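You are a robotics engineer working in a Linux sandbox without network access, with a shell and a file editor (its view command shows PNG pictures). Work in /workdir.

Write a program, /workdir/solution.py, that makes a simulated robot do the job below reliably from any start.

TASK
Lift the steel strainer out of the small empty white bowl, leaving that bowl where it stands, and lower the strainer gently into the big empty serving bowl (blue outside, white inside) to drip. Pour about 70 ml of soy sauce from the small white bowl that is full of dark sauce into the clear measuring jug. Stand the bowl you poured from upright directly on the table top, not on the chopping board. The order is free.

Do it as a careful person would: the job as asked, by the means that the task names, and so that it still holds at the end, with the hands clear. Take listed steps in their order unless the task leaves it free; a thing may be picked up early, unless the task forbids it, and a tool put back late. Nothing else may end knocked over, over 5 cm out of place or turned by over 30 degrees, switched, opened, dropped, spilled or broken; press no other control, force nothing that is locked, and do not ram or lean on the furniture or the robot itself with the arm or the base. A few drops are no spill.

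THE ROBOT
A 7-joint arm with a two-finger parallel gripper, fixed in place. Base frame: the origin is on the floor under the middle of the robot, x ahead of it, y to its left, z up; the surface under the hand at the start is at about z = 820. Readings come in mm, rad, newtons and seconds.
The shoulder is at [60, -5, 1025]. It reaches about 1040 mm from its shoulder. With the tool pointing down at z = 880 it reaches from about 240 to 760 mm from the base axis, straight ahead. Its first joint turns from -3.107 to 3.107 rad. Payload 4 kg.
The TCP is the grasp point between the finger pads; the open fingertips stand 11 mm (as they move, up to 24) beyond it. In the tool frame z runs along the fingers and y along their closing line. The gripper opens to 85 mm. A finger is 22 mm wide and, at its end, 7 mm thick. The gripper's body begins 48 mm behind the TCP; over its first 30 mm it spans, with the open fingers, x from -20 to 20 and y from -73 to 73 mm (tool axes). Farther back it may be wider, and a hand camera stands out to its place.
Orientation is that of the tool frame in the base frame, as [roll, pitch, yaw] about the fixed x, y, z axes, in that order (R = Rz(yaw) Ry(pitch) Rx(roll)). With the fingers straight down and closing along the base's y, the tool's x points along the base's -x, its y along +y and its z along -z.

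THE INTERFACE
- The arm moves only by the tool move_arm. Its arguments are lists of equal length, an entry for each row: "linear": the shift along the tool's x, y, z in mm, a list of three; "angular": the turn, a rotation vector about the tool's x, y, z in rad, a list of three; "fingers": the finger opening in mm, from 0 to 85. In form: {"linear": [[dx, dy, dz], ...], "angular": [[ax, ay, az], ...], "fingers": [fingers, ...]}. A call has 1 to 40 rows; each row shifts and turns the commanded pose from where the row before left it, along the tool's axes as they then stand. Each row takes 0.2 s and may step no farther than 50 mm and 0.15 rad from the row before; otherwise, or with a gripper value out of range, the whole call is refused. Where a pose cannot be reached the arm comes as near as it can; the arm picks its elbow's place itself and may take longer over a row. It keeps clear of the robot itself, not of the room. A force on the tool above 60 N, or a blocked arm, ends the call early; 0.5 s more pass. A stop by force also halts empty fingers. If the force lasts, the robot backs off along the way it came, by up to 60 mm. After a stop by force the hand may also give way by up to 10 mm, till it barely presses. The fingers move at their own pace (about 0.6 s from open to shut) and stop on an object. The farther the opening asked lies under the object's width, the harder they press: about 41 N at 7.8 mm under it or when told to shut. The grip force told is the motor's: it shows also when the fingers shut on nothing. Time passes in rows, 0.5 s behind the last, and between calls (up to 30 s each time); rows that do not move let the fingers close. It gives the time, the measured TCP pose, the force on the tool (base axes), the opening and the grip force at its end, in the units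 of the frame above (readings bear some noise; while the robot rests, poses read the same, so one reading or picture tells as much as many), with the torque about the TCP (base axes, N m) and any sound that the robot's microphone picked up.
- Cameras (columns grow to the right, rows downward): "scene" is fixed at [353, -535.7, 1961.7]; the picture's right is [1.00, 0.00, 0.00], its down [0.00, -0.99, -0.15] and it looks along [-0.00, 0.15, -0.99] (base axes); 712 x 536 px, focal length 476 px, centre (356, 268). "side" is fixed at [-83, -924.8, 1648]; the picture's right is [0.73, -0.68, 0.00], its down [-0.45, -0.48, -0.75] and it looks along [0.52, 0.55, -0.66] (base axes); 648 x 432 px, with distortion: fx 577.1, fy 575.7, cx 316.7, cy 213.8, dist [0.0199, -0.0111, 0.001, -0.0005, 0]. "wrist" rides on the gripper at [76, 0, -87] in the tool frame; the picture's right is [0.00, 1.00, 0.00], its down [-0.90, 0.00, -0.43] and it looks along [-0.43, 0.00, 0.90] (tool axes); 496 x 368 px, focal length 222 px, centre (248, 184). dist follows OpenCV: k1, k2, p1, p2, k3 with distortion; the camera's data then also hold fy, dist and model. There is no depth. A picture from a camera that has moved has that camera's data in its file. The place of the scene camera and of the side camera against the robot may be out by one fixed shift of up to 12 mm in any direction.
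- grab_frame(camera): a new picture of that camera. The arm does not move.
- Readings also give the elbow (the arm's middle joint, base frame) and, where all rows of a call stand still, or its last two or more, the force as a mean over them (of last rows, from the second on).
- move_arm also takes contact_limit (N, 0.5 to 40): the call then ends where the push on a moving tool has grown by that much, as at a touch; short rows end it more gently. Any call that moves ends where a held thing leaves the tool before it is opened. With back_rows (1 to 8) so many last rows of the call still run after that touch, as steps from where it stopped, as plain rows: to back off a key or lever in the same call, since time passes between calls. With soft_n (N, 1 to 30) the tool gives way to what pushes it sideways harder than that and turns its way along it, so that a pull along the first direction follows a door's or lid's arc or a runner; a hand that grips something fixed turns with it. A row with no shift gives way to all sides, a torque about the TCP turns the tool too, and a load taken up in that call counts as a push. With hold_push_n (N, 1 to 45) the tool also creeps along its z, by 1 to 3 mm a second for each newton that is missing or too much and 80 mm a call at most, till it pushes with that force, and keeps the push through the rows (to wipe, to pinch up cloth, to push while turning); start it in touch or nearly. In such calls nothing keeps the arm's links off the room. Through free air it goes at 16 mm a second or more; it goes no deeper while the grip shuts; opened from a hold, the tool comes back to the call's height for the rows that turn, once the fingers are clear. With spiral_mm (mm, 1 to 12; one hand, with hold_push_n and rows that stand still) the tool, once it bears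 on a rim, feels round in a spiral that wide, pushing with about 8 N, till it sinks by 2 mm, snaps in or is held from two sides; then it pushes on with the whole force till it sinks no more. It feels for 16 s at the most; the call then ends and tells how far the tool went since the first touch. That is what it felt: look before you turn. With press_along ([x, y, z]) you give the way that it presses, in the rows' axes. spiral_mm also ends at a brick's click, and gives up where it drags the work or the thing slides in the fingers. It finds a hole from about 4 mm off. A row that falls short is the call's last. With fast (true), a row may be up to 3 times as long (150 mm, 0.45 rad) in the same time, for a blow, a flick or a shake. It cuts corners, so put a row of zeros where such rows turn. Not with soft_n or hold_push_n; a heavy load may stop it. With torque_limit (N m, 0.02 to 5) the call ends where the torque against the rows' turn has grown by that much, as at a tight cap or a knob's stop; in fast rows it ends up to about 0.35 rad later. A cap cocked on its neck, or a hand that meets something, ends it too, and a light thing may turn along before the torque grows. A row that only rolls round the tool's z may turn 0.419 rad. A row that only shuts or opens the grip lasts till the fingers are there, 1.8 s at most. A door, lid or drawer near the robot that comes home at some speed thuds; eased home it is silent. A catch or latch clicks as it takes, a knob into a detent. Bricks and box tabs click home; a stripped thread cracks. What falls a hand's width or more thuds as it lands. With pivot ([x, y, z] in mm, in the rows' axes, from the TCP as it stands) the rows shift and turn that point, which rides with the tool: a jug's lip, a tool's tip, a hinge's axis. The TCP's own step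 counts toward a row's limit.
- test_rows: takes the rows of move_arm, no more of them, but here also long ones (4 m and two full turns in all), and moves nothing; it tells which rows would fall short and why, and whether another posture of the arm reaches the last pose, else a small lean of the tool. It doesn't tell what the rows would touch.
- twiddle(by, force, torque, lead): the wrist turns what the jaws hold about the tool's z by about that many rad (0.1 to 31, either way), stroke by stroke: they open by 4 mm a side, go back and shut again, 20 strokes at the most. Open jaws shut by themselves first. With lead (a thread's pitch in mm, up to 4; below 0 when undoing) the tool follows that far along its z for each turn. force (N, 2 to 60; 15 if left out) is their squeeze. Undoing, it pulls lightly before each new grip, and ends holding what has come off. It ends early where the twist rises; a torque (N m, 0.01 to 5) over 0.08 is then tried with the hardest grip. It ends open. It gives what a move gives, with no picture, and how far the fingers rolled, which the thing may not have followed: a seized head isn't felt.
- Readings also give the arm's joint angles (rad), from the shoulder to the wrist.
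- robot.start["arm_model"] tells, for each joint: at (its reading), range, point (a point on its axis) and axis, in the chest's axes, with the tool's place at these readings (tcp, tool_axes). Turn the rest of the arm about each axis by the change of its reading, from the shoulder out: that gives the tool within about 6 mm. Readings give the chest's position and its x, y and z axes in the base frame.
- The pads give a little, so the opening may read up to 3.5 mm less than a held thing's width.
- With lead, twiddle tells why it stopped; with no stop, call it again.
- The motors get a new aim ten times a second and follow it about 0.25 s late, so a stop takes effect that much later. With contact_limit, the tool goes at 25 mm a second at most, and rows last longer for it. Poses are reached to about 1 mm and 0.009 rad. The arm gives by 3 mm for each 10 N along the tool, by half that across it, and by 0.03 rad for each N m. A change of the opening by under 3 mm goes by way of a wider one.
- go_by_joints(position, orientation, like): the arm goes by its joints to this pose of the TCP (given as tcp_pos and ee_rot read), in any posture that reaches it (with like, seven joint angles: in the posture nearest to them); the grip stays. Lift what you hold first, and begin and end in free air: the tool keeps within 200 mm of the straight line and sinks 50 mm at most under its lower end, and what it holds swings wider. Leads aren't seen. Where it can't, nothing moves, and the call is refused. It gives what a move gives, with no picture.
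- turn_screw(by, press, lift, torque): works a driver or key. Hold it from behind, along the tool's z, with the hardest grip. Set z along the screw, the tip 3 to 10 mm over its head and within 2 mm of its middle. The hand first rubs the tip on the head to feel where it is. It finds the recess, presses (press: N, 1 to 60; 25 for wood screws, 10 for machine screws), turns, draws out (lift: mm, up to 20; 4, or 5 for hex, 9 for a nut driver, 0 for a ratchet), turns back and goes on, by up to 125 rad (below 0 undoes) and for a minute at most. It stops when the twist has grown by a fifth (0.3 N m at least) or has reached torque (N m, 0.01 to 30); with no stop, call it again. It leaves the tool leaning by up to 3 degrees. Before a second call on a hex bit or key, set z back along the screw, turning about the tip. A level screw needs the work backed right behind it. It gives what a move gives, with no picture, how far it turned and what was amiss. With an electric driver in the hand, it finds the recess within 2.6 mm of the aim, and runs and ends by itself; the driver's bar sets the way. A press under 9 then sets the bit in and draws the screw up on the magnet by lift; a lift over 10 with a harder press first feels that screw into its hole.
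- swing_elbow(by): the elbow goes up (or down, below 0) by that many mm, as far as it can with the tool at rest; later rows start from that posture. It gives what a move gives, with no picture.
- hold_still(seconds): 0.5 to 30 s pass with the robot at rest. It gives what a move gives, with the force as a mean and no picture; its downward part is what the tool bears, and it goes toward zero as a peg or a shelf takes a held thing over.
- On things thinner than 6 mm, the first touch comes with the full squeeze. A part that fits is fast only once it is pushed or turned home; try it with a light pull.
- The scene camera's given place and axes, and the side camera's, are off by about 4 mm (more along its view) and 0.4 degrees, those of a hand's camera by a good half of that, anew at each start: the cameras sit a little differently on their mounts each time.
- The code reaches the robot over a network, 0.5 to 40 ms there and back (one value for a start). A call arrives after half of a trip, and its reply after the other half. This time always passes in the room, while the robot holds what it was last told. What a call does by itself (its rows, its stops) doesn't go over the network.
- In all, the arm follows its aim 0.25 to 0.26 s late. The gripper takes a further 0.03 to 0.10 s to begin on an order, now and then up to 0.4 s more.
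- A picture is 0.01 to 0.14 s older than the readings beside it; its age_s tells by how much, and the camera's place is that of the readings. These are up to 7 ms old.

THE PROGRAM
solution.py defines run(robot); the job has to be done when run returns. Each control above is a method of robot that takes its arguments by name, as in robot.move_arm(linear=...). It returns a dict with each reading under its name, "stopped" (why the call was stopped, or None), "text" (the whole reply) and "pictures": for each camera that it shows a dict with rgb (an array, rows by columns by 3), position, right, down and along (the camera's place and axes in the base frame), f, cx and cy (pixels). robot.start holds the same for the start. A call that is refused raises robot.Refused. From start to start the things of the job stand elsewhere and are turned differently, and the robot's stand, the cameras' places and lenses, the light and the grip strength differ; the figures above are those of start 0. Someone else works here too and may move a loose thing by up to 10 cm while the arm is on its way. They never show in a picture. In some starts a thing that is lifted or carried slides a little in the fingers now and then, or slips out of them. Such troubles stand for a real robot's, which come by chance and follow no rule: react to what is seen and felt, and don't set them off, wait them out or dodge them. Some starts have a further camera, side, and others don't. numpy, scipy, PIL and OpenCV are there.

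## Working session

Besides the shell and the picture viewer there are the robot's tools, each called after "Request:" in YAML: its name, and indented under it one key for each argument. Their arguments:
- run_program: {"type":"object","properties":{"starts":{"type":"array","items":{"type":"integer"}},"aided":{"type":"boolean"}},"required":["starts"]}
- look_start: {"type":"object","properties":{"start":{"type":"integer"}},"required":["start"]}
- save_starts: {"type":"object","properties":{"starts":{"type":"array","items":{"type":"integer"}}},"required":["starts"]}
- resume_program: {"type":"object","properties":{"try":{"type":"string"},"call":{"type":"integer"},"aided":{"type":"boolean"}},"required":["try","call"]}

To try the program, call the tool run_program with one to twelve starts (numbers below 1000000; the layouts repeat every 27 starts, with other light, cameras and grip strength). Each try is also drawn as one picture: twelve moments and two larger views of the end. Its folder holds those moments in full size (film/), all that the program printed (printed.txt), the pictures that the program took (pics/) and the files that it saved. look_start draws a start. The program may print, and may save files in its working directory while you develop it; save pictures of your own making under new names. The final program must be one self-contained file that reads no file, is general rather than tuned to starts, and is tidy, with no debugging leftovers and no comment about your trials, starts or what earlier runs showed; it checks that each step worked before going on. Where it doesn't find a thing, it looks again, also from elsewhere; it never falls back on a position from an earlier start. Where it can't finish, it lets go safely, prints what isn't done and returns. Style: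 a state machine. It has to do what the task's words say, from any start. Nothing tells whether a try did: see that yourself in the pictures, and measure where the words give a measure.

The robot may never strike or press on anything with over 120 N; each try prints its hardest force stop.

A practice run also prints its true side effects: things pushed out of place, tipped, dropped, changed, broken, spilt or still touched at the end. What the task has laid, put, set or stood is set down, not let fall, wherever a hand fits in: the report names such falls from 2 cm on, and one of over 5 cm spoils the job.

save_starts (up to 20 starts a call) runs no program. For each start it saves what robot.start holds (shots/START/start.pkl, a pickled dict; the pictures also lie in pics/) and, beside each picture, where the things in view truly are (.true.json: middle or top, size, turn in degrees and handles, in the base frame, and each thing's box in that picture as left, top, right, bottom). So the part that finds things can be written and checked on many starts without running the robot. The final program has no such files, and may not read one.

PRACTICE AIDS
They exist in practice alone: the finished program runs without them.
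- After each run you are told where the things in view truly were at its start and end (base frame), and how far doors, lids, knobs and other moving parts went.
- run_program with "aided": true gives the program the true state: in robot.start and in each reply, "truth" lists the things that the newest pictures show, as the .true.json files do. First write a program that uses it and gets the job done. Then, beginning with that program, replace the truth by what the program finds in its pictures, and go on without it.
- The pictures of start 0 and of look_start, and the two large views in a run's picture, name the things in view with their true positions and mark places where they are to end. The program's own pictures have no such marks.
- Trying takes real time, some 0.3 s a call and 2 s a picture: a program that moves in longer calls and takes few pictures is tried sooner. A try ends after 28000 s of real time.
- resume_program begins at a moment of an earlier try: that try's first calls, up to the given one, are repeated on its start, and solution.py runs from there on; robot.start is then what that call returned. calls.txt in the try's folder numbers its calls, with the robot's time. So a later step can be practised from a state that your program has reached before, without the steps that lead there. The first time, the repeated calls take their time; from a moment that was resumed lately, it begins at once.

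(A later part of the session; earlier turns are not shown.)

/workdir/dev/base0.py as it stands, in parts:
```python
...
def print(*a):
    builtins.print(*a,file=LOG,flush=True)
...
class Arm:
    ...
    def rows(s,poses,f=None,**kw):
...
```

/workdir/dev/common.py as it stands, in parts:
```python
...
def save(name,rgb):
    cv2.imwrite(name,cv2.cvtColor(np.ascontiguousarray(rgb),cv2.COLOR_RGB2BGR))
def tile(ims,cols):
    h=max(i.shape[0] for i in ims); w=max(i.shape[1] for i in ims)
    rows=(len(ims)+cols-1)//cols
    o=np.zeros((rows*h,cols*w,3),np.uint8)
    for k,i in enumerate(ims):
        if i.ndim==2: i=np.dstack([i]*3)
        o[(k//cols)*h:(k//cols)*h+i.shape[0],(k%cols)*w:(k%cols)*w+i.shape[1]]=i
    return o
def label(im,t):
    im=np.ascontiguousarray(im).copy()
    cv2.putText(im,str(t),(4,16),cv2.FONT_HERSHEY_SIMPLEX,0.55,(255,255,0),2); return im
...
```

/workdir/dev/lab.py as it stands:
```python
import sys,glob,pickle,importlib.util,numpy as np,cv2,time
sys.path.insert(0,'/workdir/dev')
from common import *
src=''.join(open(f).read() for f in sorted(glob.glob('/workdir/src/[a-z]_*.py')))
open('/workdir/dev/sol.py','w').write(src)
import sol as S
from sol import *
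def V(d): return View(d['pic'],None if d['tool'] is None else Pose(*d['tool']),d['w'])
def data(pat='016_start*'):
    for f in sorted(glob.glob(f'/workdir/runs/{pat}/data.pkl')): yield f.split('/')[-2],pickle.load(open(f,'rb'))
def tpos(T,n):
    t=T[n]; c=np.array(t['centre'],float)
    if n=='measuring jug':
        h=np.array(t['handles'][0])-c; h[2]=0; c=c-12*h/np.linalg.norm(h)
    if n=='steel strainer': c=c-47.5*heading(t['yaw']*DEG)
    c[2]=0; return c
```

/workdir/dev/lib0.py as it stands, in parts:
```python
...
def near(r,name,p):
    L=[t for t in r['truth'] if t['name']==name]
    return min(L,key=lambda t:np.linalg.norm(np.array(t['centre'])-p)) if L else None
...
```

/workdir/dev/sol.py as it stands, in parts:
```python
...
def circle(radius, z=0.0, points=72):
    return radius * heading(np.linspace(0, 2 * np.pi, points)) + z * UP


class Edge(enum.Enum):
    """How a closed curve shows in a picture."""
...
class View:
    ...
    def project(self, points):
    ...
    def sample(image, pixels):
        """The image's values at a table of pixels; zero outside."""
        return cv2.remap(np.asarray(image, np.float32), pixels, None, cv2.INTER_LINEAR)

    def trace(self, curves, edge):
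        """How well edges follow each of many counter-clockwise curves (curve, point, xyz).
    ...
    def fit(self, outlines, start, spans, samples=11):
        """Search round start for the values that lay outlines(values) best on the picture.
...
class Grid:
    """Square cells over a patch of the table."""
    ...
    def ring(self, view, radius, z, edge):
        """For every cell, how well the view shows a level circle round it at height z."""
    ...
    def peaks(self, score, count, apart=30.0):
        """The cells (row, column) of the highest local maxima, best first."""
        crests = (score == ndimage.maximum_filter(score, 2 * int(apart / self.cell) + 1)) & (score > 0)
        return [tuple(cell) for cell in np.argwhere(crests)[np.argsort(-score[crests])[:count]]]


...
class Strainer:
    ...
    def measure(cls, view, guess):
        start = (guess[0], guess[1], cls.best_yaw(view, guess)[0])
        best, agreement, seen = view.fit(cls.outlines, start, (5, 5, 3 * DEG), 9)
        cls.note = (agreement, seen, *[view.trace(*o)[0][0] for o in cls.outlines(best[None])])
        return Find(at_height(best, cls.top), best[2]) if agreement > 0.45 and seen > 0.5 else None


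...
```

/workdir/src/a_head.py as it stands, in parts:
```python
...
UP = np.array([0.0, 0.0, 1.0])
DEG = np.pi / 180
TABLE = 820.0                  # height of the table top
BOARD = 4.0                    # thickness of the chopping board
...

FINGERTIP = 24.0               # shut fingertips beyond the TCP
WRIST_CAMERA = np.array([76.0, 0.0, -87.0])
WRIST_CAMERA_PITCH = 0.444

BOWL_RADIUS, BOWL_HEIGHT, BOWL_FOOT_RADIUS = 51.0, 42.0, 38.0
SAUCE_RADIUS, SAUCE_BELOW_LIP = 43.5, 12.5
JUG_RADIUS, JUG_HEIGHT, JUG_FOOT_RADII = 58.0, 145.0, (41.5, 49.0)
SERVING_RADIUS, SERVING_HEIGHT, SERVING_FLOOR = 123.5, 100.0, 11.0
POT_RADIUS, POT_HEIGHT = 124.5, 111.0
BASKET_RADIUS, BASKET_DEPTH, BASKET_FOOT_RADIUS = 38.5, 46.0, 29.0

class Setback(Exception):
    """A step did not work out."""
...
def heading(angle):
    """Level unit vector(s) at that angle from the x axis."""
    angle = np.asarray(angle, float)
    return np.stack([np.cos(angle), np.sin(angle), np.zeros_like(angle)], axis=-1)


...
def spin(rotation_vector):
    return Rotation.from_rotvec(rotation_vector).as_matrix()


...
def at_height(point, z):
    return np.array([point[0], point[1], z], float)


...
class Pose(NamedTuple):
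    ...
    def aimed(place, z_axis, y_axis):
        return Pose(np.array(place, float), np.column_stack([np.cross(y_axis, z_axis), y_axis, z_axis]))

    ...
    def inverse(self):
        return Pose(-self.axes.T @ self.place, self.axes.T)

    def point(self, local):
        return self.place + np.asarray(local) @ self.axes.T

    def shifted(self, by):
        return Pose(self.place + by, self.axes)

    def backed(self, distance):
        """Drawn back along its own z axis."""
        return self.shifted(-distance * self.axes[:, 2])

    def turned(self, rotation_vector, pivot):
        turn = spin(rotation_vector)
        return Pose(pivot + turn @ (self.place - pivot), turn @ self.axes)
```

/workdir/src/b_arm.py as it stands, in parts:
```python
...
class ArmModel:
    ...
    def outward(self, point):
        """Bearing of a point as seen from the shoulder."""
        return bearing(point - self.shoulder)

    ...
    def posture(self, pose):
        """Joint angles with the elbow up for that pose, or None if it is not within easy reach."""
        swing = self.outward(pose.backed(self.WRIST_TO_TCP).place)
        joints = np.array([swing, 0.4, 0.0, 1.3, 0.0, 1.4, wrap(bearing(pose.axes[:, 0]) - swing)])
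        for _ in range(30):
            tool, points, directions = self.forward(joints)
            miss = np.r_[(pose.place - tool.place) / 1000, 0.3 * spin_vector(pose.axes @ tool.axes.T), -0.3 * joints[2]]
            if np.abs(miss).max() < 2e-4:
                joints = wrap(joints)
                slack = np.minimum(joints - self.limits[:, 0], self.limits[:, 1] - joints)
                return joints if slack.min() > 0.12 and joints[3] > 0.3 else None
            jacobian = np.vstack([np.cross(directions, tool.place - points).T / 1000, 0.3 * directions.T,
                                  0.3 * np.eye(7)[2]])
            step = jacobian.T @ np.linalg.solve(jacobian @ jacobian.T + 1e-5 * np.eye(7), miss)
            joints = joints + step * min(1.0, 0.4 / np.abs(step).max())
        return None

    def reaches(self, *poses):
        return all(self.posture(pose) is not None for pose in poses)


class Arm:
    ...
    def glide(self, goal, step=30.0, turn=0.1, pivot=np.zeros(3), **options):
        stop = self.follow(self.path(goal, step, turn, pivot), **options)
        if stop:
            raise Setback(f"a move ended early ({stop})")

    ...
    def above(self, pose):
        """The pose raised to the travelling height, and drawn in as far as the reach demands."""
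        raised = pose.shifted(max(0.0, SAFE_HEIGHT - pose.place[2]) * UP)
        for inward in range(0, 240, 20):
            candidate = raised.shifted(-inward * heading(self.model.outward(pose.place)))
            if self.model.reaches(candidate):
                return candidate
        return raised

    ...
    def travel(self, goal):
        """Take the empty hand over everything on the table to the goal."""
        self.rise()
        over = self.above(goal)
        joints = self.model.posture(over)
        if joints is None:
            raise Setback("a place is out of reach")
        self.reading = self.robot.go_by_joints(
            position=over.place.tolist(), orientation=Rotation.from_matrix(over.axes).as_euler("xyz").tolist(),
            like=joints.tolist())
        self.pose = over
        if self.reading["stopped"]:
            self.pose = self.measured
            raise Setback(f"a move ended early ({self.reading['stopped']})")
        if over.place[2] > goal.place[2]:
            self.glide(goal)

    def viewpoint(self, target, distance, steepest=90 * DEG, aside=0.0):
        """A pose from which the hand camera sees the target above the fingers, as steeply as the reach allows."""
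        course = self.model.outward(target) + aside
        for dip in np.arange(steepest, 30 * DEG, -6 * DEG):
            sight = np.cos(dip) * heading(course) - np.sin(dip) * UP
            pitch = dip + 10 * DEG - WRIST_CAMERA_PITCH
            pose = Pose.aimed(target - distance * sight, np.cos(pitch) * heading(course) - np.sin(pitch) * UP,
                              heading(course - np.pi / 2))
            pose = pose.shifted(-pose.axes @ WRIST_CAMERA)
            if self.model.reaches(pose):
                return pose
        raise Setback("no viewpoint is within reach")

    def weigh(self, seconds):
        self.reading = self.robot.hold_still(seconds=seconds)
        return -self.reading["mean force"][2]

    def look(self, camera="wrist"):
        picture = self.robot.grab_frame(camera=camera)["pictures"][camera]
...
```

View /workdir/dev/t.png

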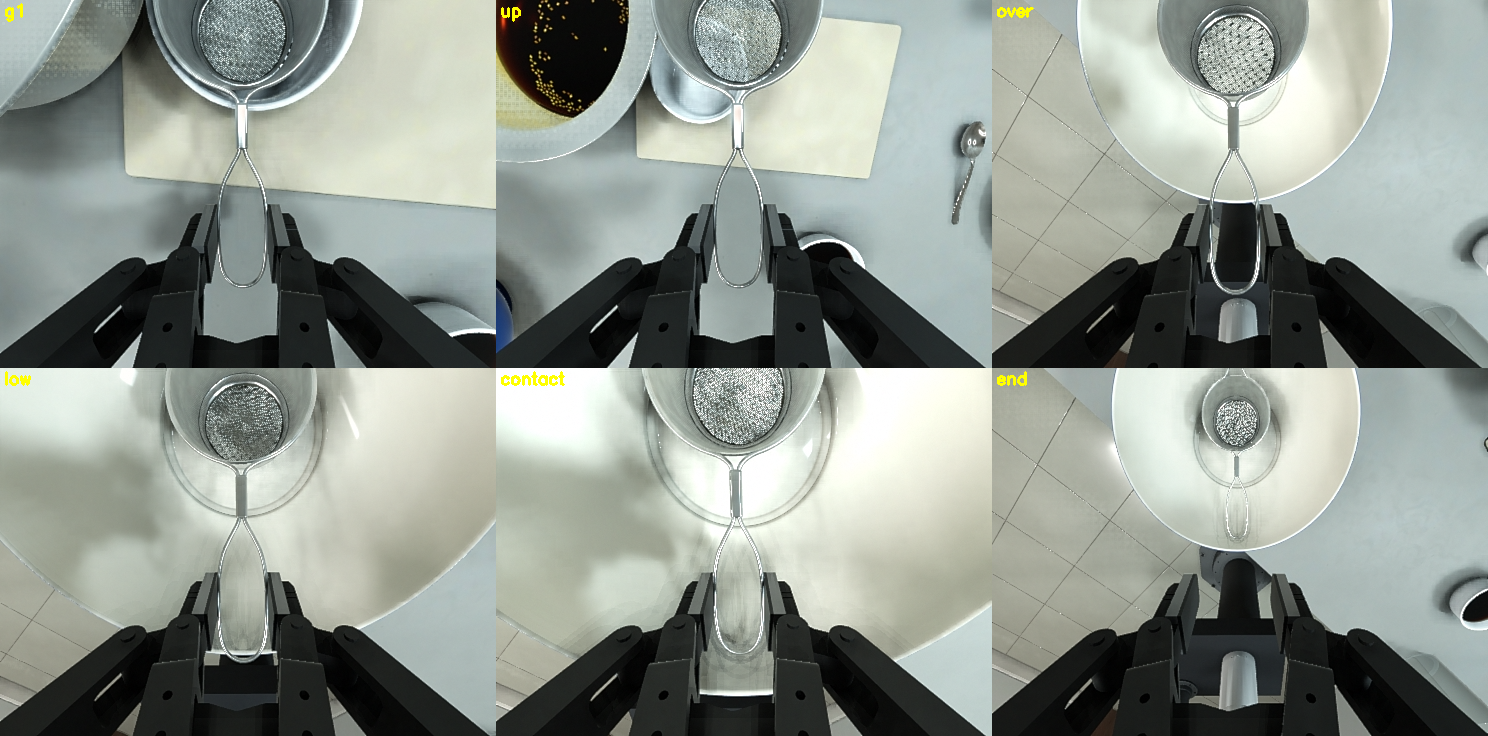

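```bash
cd /workdir; cat > src/d_things.py <<'E'
# ---------------------------------------------------------------- the things
# For each kind, signs() maps where a view suggests it, and measure() fits its outline to a close view
# near a guess. That gives the pose of the middle of its rim, or None if it is not there.

def upright(place, yaw=0.0):
    return Pose(np.array(place, float), spin(yaw * UP))


def level(values):
    """Rows of (x, y, ...) as offsets that can be added to a curve."""
    return np.column_stack([values[:, :2], np.zeros(len(values))])[:, None]


def fit_rings(view, rings, guess):
    """Fit level circles (radius, height, edge) with a common axis."""
    def outlines(values):
        return [(circle(radius, z) + level(values), edge) for radius, z, edge in rings]

    return view.fit(outlines, guess[:2], (6, 6))


def share_of(view, mask, centre, radii):
    """The share of the visible part of these level circles that the mask covers."""
    pixels = view.project(centre + np.array([circle(radius, points=36) for radius in radii]))
    return view.sample(mask * view.usable, pixels).sum() / max(view.sample(view.usable, pixels).sum(), 1.0)


def sauce_mask(view):
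    return view.rgb[..., 2] < 0.25 * view.white


class ServingBowl:
    name, top, view_distance = "serving bowl", TABLE + SERVING_HEIGHT, 330.0
    rim = (SERVING_RADIUS, top, Edge.ANY)

    @classmethod
    def signs(cls, view, grid):
        pale = grid.share(view, view.grey > 0.5 * view.white, 0.85 * SERVING_RADIUS, cls.top)
        return grid.ring(view, *cls.rim) * np.clip(3 * pale - 1.5, 0, 1)

    @classmethod
    def measure(cls, view, guess):
        xy, agreement, seen = fit_rings(view, [cls.rim], guess)
        place = at_height(xy, cls.top)
        saucy = share_of(view, sauce_mask(view), place, (20, 40, 60, 80))
        pale = share_of(view, view.grey > 0.5 * view.white, place, (80, 95, 110))
        cls.note = (agreement, seen, saucy, pale)
        return upright(place) if agreement > 0.65 and seen > 0.3 and saucy < 0.15 and pale > 0.6 else None


class Pot:
    name, top = "pot", TABLE + POT_HEIGHT
    rim = (POT_RADIUS, top, Edge.ANY)

    @classmethod
    def signs(cls, view, grid):
        return grid.ring(view, *cls.rim) * (grid.share(view, sauce_mask(view), POT_RADIUS, cls.top) > 0.05)

    @classmethod
    def measure(cls, view, guess):
        xy, agreement, seen = fit_rings(view, [cls.rim], guess)
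        cls.note = (agreement, seen)
        return upright(at_height(xy, cls.top)) if agreement > 0.6 and seen > 0.3 else None


class Jug:
    name, top, view_distance = "measuring jug", TABLE + JUG_HEIGHT, 260.0
    rim = (JUG_RADIUS, top, Edge.ANY)
    empty_foot = [(JUG_FOOT_RADII[0], TABLE + 4, Edge.DARK_INSIDE), (JUG_FOOT_RADII[1], TABLE + 4, Edge.LIGHT_INSIDE)]
    wet_foot = [(JUG_FOOT_RADII[1], TABLE + 8, Edge.DARK_INSIDE)]

    @classmethod
    def signs(cls, view, grid):
        empty, wet = (np.mean([grid.ring(view, *ring) for ring in rings], axis=0) for rings in (cls.empty_foot, cls.wet_foot))
        wet *= grid.share(view, sauce_mask(view), 35.0, TABLE + 8)
        return np.sqrt(grid.ring(view, *cls.rim) * ndimage.maximum_filter(np.maximum(empty, wet), 3))

    @classmethod
    def holds_sauce(cls, view, place):
        return share_of(view, sauce_mask(view), at_height(place, TABLE + 8), (10, 20, 30)) > 0.5

    @classmethod
    def measure(cls, view, guess):
        foot = cls.wet_foot if cls.holds_sauce(view, guess) else cls.empty_foot
        xy, agreement, seen = fit_rings(view, [cls.rim] * len(foot) + foot, guess)
        cls.note = (agreement, seen)
        return upright(at_height(xy, cls.top)) if agreement > 0.6 and seen > 0.3 else None


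class SauceBowl:
    """In the hand, its x axis points at the pinch."""

    name, top, view_distance = "sauce bowl", TABLE + BOWL_HEIGHT + BOARD / 2, 330.0
    depth, footprint = BOWL_HEIGHT, BOWL_RADIUS
    lip = (BOWL_RADIUS, top, Edge.LIGHT_INSIDE)
    outline = [(circle(BOWL_RADIUS, points=96), Edge.LIGHT_INSIDE)]
    pinch = np.array([45.5, 0.0, -7.0])
    play = np.diag([10 * DEG, 10 * DEG, 0, 0, 0, 6.0])[[0, 1, 5]]
    opening, closing, widths = 30.0, (17, 13, 9, 0), (2.5, 10.0)

    @classmethod
    def signs(cls, view, grid):
        sauce = grid.ring(view, SAUCE_RADIUS, cls.top - SAUCE_BELOW_LIP, Edge.DARK_INSIDE)
        dark = grid.share(view, sauce_mask(view), 30.0, cls.top - SAUCE_BELOW_LIP)
        return (2 * grid.ring(view, *cls.lip) + sauce) / 3 * np.clip(3 * dark - 0.3, 0, 1)

    @classmethod
    def measure(cls, view, guess):
        xy, agreement, seen = fit_rings(view, [cls.lip], guess)
        place = at_height(xy, cls.top)
        dark = share_of(view, sauce_mask(view), place - SAUCE_BELOW_LIP * UP, (10, 20, 30))
        white = share_of(view, (view.grey > 0.5 * view.white) & (view.rgb.min(axis=2) > 0.75 * view.rgb.max(axis=2)),
                         place, (48, 49))
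        cls.note = (agreement, seen, dark, white)
        return upright(place) if agreement > 0.7 and seen > 0.5 and dark > 0.3 and white > 0.6 else None

    @classmethod
    def on_board(cls, view, place, table_colour):
        """Whether the surface round the bowl is warmer in colour or lighter than the table."""
        smooth = cv2.GaussianBlur(view.rgb, (0, 0), 1.5) + 1
        warmer = np.log(smooth[..., 0] / smooth[..., 2] * table_colour[2] / table_colour[0]) > 0.07
        share = share_of(view, warmer | (view.grey > 248), at_height(place, TABLE), (62, 66))
        cls.note = (share,)
        return share > 0.4

    @staticmethod
    def grip(side, lean):
        """The tool's pose in the bowl's frame: a pinch on the wall, leaning sideways by lean."""
        wall = 16 * DEG
        across = side * np.array([np.cos(wall), 0.0, -np.sin(wall)])
        tips = Pose.aimed((44.5, 0.0, -14.0 + 4 * abs(np.sin(lean))), (-np.sin(wall), 0.0, -np.cos(wall)), across)
        return tips.turned(lean * across, tips.place).backed(FINGERTIP)


def wire(corners, points=24):
    """A curve through level corners, with evenly spaced points."""
    run = np.r_[0, np.cumsum(np.linalg.norm(np.diff(corners, axis=0), axis=1))]
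    stations = np.linspace(0, run[-1], points)
    return np.column_stack([np.interp(stations, run, corners[:, 0]), np.interp(stations, run, corners[:, 1]),
                            np.zeros(points)])


class Strainer:
    """Its x axis runs along the handle."""

    name, top, view_distance = "strainer", TABLE + 53.0, 270.0
    depth, footprint, length = BASKET_DEPTH, 90.0, 148.0
    half_handle = np.array([(48, 1.5), (69, 1.5), (80, 7), (90, 11), (100, 13), (112, 13.5), (128, 13), (138, 11),
                            (145, 6.5), (length, 0)])
    wires = [wire(half_handle), wire(half_handle * (1, -1)), circle(BASKET_RADIUS, points=48)]
    outline = [(curve, Edge.ANY) for curve in wires + [circle(BASKET_FOOT_RADIUS, 2 - BASKET_DEPTH, 48)]]
    pinch = np.array([112.0, 0.0, -1.0])
    play = np.diag([0, 14 * DEG, 0, 0, 0, 0])[[1]]
    opening, closing, widths = 48.0, (33, 0), (24.0, 33.0)

    @classmethod
    def laid(cls, values):
        """The wires for rows of x, y, yaw and height."""
        turns = spin(np.outer(values[:, 2], UP)).transpose(0, 2, 1)
        offsets = level(values) + values[:, 3, None, None] * UP
        return [(curve @ turns + offsets, Edge.BRIGHT_LINE) for curve in cls.wires]

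    @classmethod
    def handle(cls, view, place):
        """The direction in which both sides of a handle show best, and how well."""
        values = np.array([(place[0], place[1], yaw, cls.top) for yaw in np.arange(360) * DEG])
        both = np.min([view.trace(*outline)[0] for outline in cls.laid(values)[:2]], axis=0)
        return values[both.argmax(), 2], max(both.max(), 0.0)

    @classmethod
    def signs(cls, view, grid):
        rim = grid.ring(view, BASKET_RADIUS, cls.top, Edge.BRIGHT_LINE)
        score = np.zeros_like(rim)
        for cell in grid.peaks(rim, 40, apart=5.0):
            score[cell] = np.sqrt(rim[cell] * cls.handle(view, grid.points[cell])[1])
        return score

    @classmethod
    def measure(cls, view, guess):
        start = (guess[0], guess[1], cls.handle(view, guess)[0], cls.top)
        best, agreement, seen = view.fit(cls.laid, start, (5, 5, 3 * DEG, 6), 7)
        weakest = min(view.trace(*outline)[0][0] for outline in cls.laid(best[None]))
        cls.note = (agreement, seen, weakest, best[3])
        found = agreement > 0.38 and weakest > 0.2 and seen > 0.5
        return upright(at_height(best, cls.top), best[2]) if found else None

    @classmethod
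    def grip(cls, side, lean):
        """The tool's pose in the strainer's frame: a pinch across the wire loop, leaning away from the basket."""
        return Pose.aimed(cls.pinch, (-np.sin(lean), 0.0, -np.cos(lean)), (0.0, side, 0.0)).backed(8.0)


def likely_places(kind, views, grid, count):
    """The places in the grid that the views together suggest most."""
    total = sum(ndimage.maximum_filter(kind.signs(view, grid), int((12 if view.tool else 30) / grid.cell)) ** 2
                for view in views)
    kind.total = total = ndimage.gaussian_filter(total, 2)
    return [at_height(grid.points[cell], kind.top) for cell in grid.peaks(total, count)]


def spot(kind, view, near, reach=130.0):
    """Find a thing in one close view, within reach of where it is expected."""
    grid = Grid(near, reach + 130.0, 1.5)
    signs = kind.signs(view, grid) * (np.linalg.norm(grid.points[..., :2] - near[:2], axis=-1) < reach)
    for cell in grid.peaks(signs, 3, apart=10.0):
        pose = kind.measure(view, grid.points[cell])
        if pose:
            return pose
    return None


class Hold:
    """A thing in the fingers, whose slides the hand camera follows."""

    def __init__(self, kind, grip, view):
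        """Call it while the thing still stands, so that the camera's own offset can be told from a slide."""
        self.kind, self.inside = kind, grip.inverse()
        self.offset = np.zeros(3)
        moves, agreement = self.search(view, np.diag([0, 0, 0, 7.0, 7.0, 7.0])[3:], 9)
        self.offset = moves[3:]
        self.first_agreement = agreement

    def search(self, view, play, samples):
        """The turn about the pinch and the shift (tool axes) that fit the view best, among mixes of play's rows."""
        pinch = self.inside.point(self.kind.pinch)

        def outlines(values):
            moves = values @ play
            turns = spin(moves[:, :3]).transpose(0, 2, 1)
            shifts = (pinch + self.offset + moves[:, 3:])[:, None]
            return [(view.tool.point((self.inside.point(curve) - pinch) @ turns + shifts), edge)
                    for curve, edge in self.kind.outline]

        values, agreement, _ = view.fit(outlines, np.zeros(len(play)), np.ones(len(play)), samples)
        return values @ play, agreement

    def update(self, view):
        moves, agreement = self.search(view, self.kind.play, 13 if len(self.kind.play) < 4 else 9)
        self.note = (moves, agreement)
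        if agreement > 0.7 * self.first_agreement:
            self.inside = self.inside.turned(moves[:3], self.inside.point(self.kind.pinch)).shifted(moves[3:])

    def tool_for(self, pose):
        return pose @ self.inside.inverse()


E
python3 - <<'E'
s=open('/workdir/src/d_things.py').read()
s=s.replace("    play = np.diag([0, 14 * DEG, 0, 0, 0, 0])[[1]]\n","    play = np.diag([14 * DEG, 14 * DEG, 0, 5.0, 0, 5.0])[[0, 1, 3, 5]]\n")
open('/workdir/src/d_things.py','w').write(s)
s=open('/workdir/src/a_head.py').read()
s=s.replace("= 38.5, 46.0, 29.0","= 38.5, 46.0, 28.0").replace("SAUCE_RADIUS, SAUCE_BELOW_LIP = 43.5, 12.5","SAUCE_RADIUS, SAUCE_BELOW_LIP = 43.0, 12.5")
s=s.replace("BOWL_RADIUS, BOWL_HEIGHT, BOWL_FOOT_RADIUS = 51.0, 42.0, 38.0","BOWL_RADIUS, BOWL_HEIGHT = 51.0, 42.0")
s=s.replace("FINGERTIP = 24.0 ","""POUR_ML = 70.0
SAUCE_N_PER_ML = 1.13 * 9.81e-3
ML_PER_RAD = 4.3 / DEG         # sauce that leaves the bowl for a further tilt, once it flows

FINGERTIP = 24.0 """)
s=s.replace("return Pose(np.array(place, float), np.column_stack([np.cross(y_axis, z_axis), y_axis, z_axis]))","return Pose(np.array(place, float), np.column_stack([np.cross(y_axis, z_axis), y_axis, z_axis]))")
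open('/workdir/src/a_head.py','w').write(s)
s=open('/workdir/src/b_arm.py').read()
s=s.replace("return joints if slack.min() > 0.12 and joints[3] > 0.3 else None","return joints if slack.min() > 0.12 and joints[1] > -0.15 and joints[3] > 0.3 else None")
s=s.replace('''"""Joint angles with the elbow up for that pose, or None if it is not within easy reach."""''','''"""Joint angles with the elbow up and not leaning back, or None if the pose is not within easy reach."""''')
a=s.index("        self.reading = self.robot.go_by_joints("); b=s.index("    def weigh(")
s=s[:a]+'''        try:
            self.reading = self.robot.go_by_joints(
                position=over.place.tolist(), orientation=Rotation.from_matrix(over.axes).as_euler("xyz").tolist(),
                like=joints.tolist())
        except self.robot.Refused:
            self.glide(over)
        if self.reading["stopped"]:
            self.pose = self.measured
            raise Setback(f"a move ended early ({self.reading['stopped']})")
        self.pose = over
        if over.place[2] > goal.place[2]:
            self.glide(goal)

    def viewpoint(self, target, distance, dip=90 * DEG, aside=0.0):
        """A pose from which the hand camera sees the target past the fingers, as near that dip as the reach allows."""
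        course = self.model.outward(target) + aside
        for change in sorted(np.arange(-48, 37, 6) * DEG, key=abs):
            sight = np.cos(dip + change) * heading(course) - np.sin(dip + change) * UP
            pitch = dip + change + 12 * DEG - WRIST_CAMERA_PITCH
            pose = Pose.aimed(target - distance * sight, np.cos(pitch) * heading(course) - np.sin(pitch) * UP,
                              heading(course - np.pi / 2))
            pose = pose.shifted(-pose.axes @ WRIST_CAMERA)
            pose = pose.shifted(max(0.0, VIEWING_HEIGHT - pose.place[2]) * UP)
            if self.model.reaches(pose, self.above(pose)):
                return pose
        return None

'''+s[b:]
s=s.replace('''        over = self.above(goal)
        joints = self.model.posture(over)
''','''        over = self.above(goal)
        joints = self.model.posture(over)
''')
s=s.replace("for inward in range(0, 240, 20):","for inward in sorted(range(-100, 240, 20), key=abs):").replace("and drawn in as far as the reach demands","and moved in or out as far as the reach demands")
open('/workdir/src/b_arm.py','w').write(s)
s=open('/workdir/src/a_head.py').read()
s=s.replace("\nPOUR_ML","VIEWING_HEIGHT = 1045.0        # and looks round from no lower than this\n\nPOUR_ML",1) 
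open('/workdir/src/a_head.py','w').write(s)
E
cat > src/e_map.py <<'E'
# ---------------------------------------------------------------- the table

def plain_mask(view):
    """Greyish regions without edges: table, board, plate, floor."""
    smooth = cv2.GaussianBlur(view.rgb, (0, 0), 1.2) + 10
    logs = np.log(smooth)
    slope = np.hypot(cv2.Sobel(logs, -1, 1, 0), cv2.Sobel(logs, -1, 0, 1)).mean(axis=2) / 8
    limit = max(0.011, 3.5 * np.percentile(slope[view.usable > 0], 20))
    plain = (slope < limit) & (smooth.min(axis=2) > 0.65 * smooth.max(axis=2)) & (view.usable > 0)
    return cv2.morphologyEx(plain.astype(np.uint8), cv2.MORPH_OPEN, cv2.getStructuringElement(cv2.MORPH_ELLIPSE, (7, 7)))


class TableMap:
    """How high things may stand on each cell and where the top is bare, from the hand camera's views."""

    TALLEST = 200.0
    # Balls (x, y, z, radius) in tool axes that enclose the hand.
    HAND = np.array([(0, 20, 8, 15), (0, -20, 8, 15), (0, 33, -28, 20), (0, -33, -28, 20), (0, 52, -68, 22),
                     (0, -52, -68, 22), (0, 0, -75, 40), (80, 0, -100, 25), (-43, 0, -100, 26), (0, 0, -130, 45),
                     (55, 22, -160, 32), (55, -22, -160, 32), (0, 0, -200, 50), (0, 0, -270, 55)], float)

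    def __init__(self, views, standing):
        """standing: (place, radius) of upright cylinders known to be there, with place on top of each."""
        corners = np.array([place for place, _ in standing])
        self.grid = Grid(corners.mean(axis=0), 640.0, 5.0)
        points = self.grid.points
        self.tops = np.full(points.shape[:2], TABLE + self.TALLEST)
        self.bare = np.zeros(points.shape[:2], bool)
        between = np.zeros(points.shape[:2], np.uint8)
        cells = ((corners - points[0, 0])[:, :2] / self.grid.cell).astype(np.int32)
        cv2.fillConvexPoly(between, cv2.convexHull(cells), 1)
        self.covered = np.any([self.within(place, radius) for place, radius in standing], axis=0)
        self.between = between > 0
        colours = [self.add(view) for view in views]
        self.colour = np.median([colour for colour in colours if colour is not None] or [np.ones(3)], axis=0)
        self.bare &= ~self.covered & (ndimage.distance_transform_edt(~self.between) * self.grid.cell < 200)
        for place, radius in standing:
            self.tops = np.maximum(self.tops, place[2] * self.within(place, radius))

    def within(self, place, radius):
        return np.linalg.norm(self.grid.points[..., :2] - place[:2], axis=-1) < radius

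    def add(self, view):
        """Clear all that the view looks through. Returns the table's colour in it, if it shows the table."""
        _, regions, stats, _ = cv2.connectedComponentsWithStats(plain_mask(view))
        open_view = (regions > 0) & (stats[regions, cv2.CC_STAT_AREA] > 1500)
        for z in TABLE + np.arange(0.0, self.TALLEST, 10.0):
            clear = view.sample(open_view, view.project(self.grid.points + z * UP)) > 0.99
            self.tops[clear] = np.minimum(self.tops[clear], z)
        pixels = view.project(self.grid.points + TABLE * UP)
        region = cv2.remap(regions.astype(np.float32), pixels, None, cv2.INTER_NEAREST).astype(int)
        counts = np.bincount(region[self.between & ~self.covered], minlength=2)
        top = region == 1 + counts[1:].argmax()
        if top.sum() * self.grid.cell ** 2 < 70000:
            return None
        colours = view.sample(cv2.GaussianBlur(view.rgb, (0, 0), 2), pixels) + 1
        colour = np.median(colours[top], axis=0)
        self.bare |= top & (np.abs(np.log(colours[..., 0] / colours[..., 2] * colour[2] / colour[0])) < 0.08)
        return colour

    def clearance(self, tool, ignoring):
        """The least distance from the hand to anything but the thing at ignoring."""
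        others = ~self.within(ignoring, BOWL_RADIUS + 15) & self.within(tool.place, 280.0) & (self.tops > TABLE + 15)
        balls = tool.point(self.HAND[:, :3])[:, None]
        aside = np.linalg.norm(balls[..., :2] - self.grid.points[others][:, :2], axis=-1)
        above = np.maximum(balls[..., 2] - self.tops[others], 0.0)
        return np.min(np.hypot(aside, above) - self.HAND[:, 3:], initial=100.0)

    def free_places(self, radius, near, avoid):
        """Bare places for a thing of that radius, the roomy and near ones first."""
        bare = self.bare.copy()
        for place in avoid:
            bare &= ~self.within(place, radius)
        room = ndimage.distance_transform_edt(bare) * self.grid.cell - radius
        score = np.minimum(room, 45.0) - 0.06 * np.linalg.norm(self.grid.points[..., :2] - near[:2], axis=-1) + 100
        return [self.grid.points[cell] for cell in self.grid.peaks(score * (room > 8), 8, apart=25.0)]


E
sed -i 's/fit(cls.outlines/fit(cls.laid/' src/d_things.py; sed -n 1,45p src/a_head.py
cat > dev/ev3.py <<'E'
from lab import *
ims=[]
for run,D in data(sys.argv[1]):
    if 'bowl' not in D: continue
    t0=time.time(); T=D['bowl']['truth']
    views=[V(D[n]) for n in D if D[n]['tool'] is not None and n!='strainer2']
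    st=tpos(T,'steel strainer'); pot=spot(Pot,V(D['strainer']),st,200); 
    b=tpos(T,'small bowl')
    standing=[(at_height(tpos(T,'measuring jug'),965),100),(at_height(tpos(T,'serving bowl'),920),128),(at_height(st,875),55),(at_height(b,866),55),(pot.place,128)]
    m=TableMap(views,standing)
    ob=SauceBowl.on_board(V(D['bowl']),b,m.colour)
    P=m.free_places(51,tpos(T,'measuring jug'),[])
    print(run,'pot',np.round(pot.place-T['aluminium pot']['centre'])[:2],np.round(Pot.note,2),'board',ob,np.round(SauceBowl.note,2),T['small bowl']['centre'][2],np.round(m.colour),len(P),f'{time.time()-t0:.1f}s')
    im=cv2.applyColorMap(((m.tops-820)*1.27).astype(np.uint8),cv2.COLORMAP_JET)[...,::-1].copy(); im[m.bare]=(200,200,200)
    im=cv2.resize(im,None,fx=1.4,fy=1.4,interpolation=cv2.INTER_NEAREST)
    for i,p in enumerate(P[:4]+[b]):
        c=((p-m.grid.points[0,0])[:2]/5*1.4).astype(int); cv2.circle(im,tuple(map(int,c)),14,(255,0,255) if i==0 else (0,0,0),1)
    ims.append(label(im[::-1],run[-3:]))
save('t.png',tile(ims,4))
E
cd dev; python3 ev3.py '016_start*'
```

```text
"""Move the strainer to the serving bowl, pour 70 ml of soy sauce into the jug, stand the bowl on the table.

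Lengths are in mm, angles in rad, forces in N; places are in the robot's base frame.
"""
import enum
import itertools
from typing import NamedTuple

import cv2
import numpy as np
from scipy import ndimage
from scipy.spatial.transform import Rotation

UP = np.array([0.0, 0.0, 1.0])
DEG = np.pi / 180

TABLE = 820.0                  # height of the table top
BOARD = 4.0                    # thickness of the chopping board
SAFE_HEIGHT = 1100.0           # the empty hand travels at or above this height
VIEWING_HEIGHT = 1045.0        # and looks round from no lower than this

POUR_ML = 70.0
SAUCE_N_PER_ML = 1.13 * 9.81e-3
ML_PER_RAD = 4.3 / DEG         # sauce that leaves the bowl for a further tilt, once it flows

FINGERTIP = 24.0               # shut fingertips beyond the TCP
WRIST_CAMERA = np.array([76.0, 0.0, -87.0])
WRIST_CAMERA_PITCH = 0.444

BOWL_RADIUS, BOWL_HEIGHT = 51.0, 42.0
SAUCE_RADIUS, SAUCE_BELOW_LIP = 43.0, 12.5
JUG_RADIUS, JUG_HEIGHT, JUG_FOOT_RADII = 58.0, 145.0, (41.5, 49.0)
SERVING_RADIUS, SERVING_HEIGHT, SERVING_FLOOR = 123.5, 100.0, 11.0
POT_RADIUS, POT_HEIGHT = 124.5, 111.0
BASKET_RADIUS, BASKET_DEPTH, BASKET_FOOT_RADIUS = 38.5, 46.0, 28.0


class Setback(Exception):
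    """A step did not work out."""


# ---------------------------------------------------------------- geometry

def heading(angle):
    """Level unit vector(s) at that angle from the x axis."""
016_start108 pot [1. 4.] [0.79 0.68] board False [0.02] 841.0 [168. 180. 175.] 4 1.5s
016_start109 pot [-1.  2.] [0.9  0.64] board True [0.67] 845.0 [171. 180. 177.] 4 1.3s
016_start111 pot [ 2. -0.] [0.9  0.69] board False [0.] 841.0 [157. 174. 178.] 6 1.2s
016_start114 pot [-3. -2.] [0.92 0.64] board False [0.17] 841.0 [144. 160. 161.] 5 1.3s
016_start116 pot [1. 2.] [0.82 0.64] board True [0.65] 845.0 [175. 192. 193.] 3 1.3s
016_start117 pot [-2.  1.] [0.87 0.68] board True [0.94] 845.0 [166. 180. 178.] 2 1.3s
016_start118 pot [-2. -2.] [0.87 0.69] board True [0.85] 845.0 [168. 187. 190.] 3 1.2s
016_start119 pot [-1.  1.] [0.88 0.7 ] board True [0.77] 845.0 [150. 167. 168.] 3 1.3s
```

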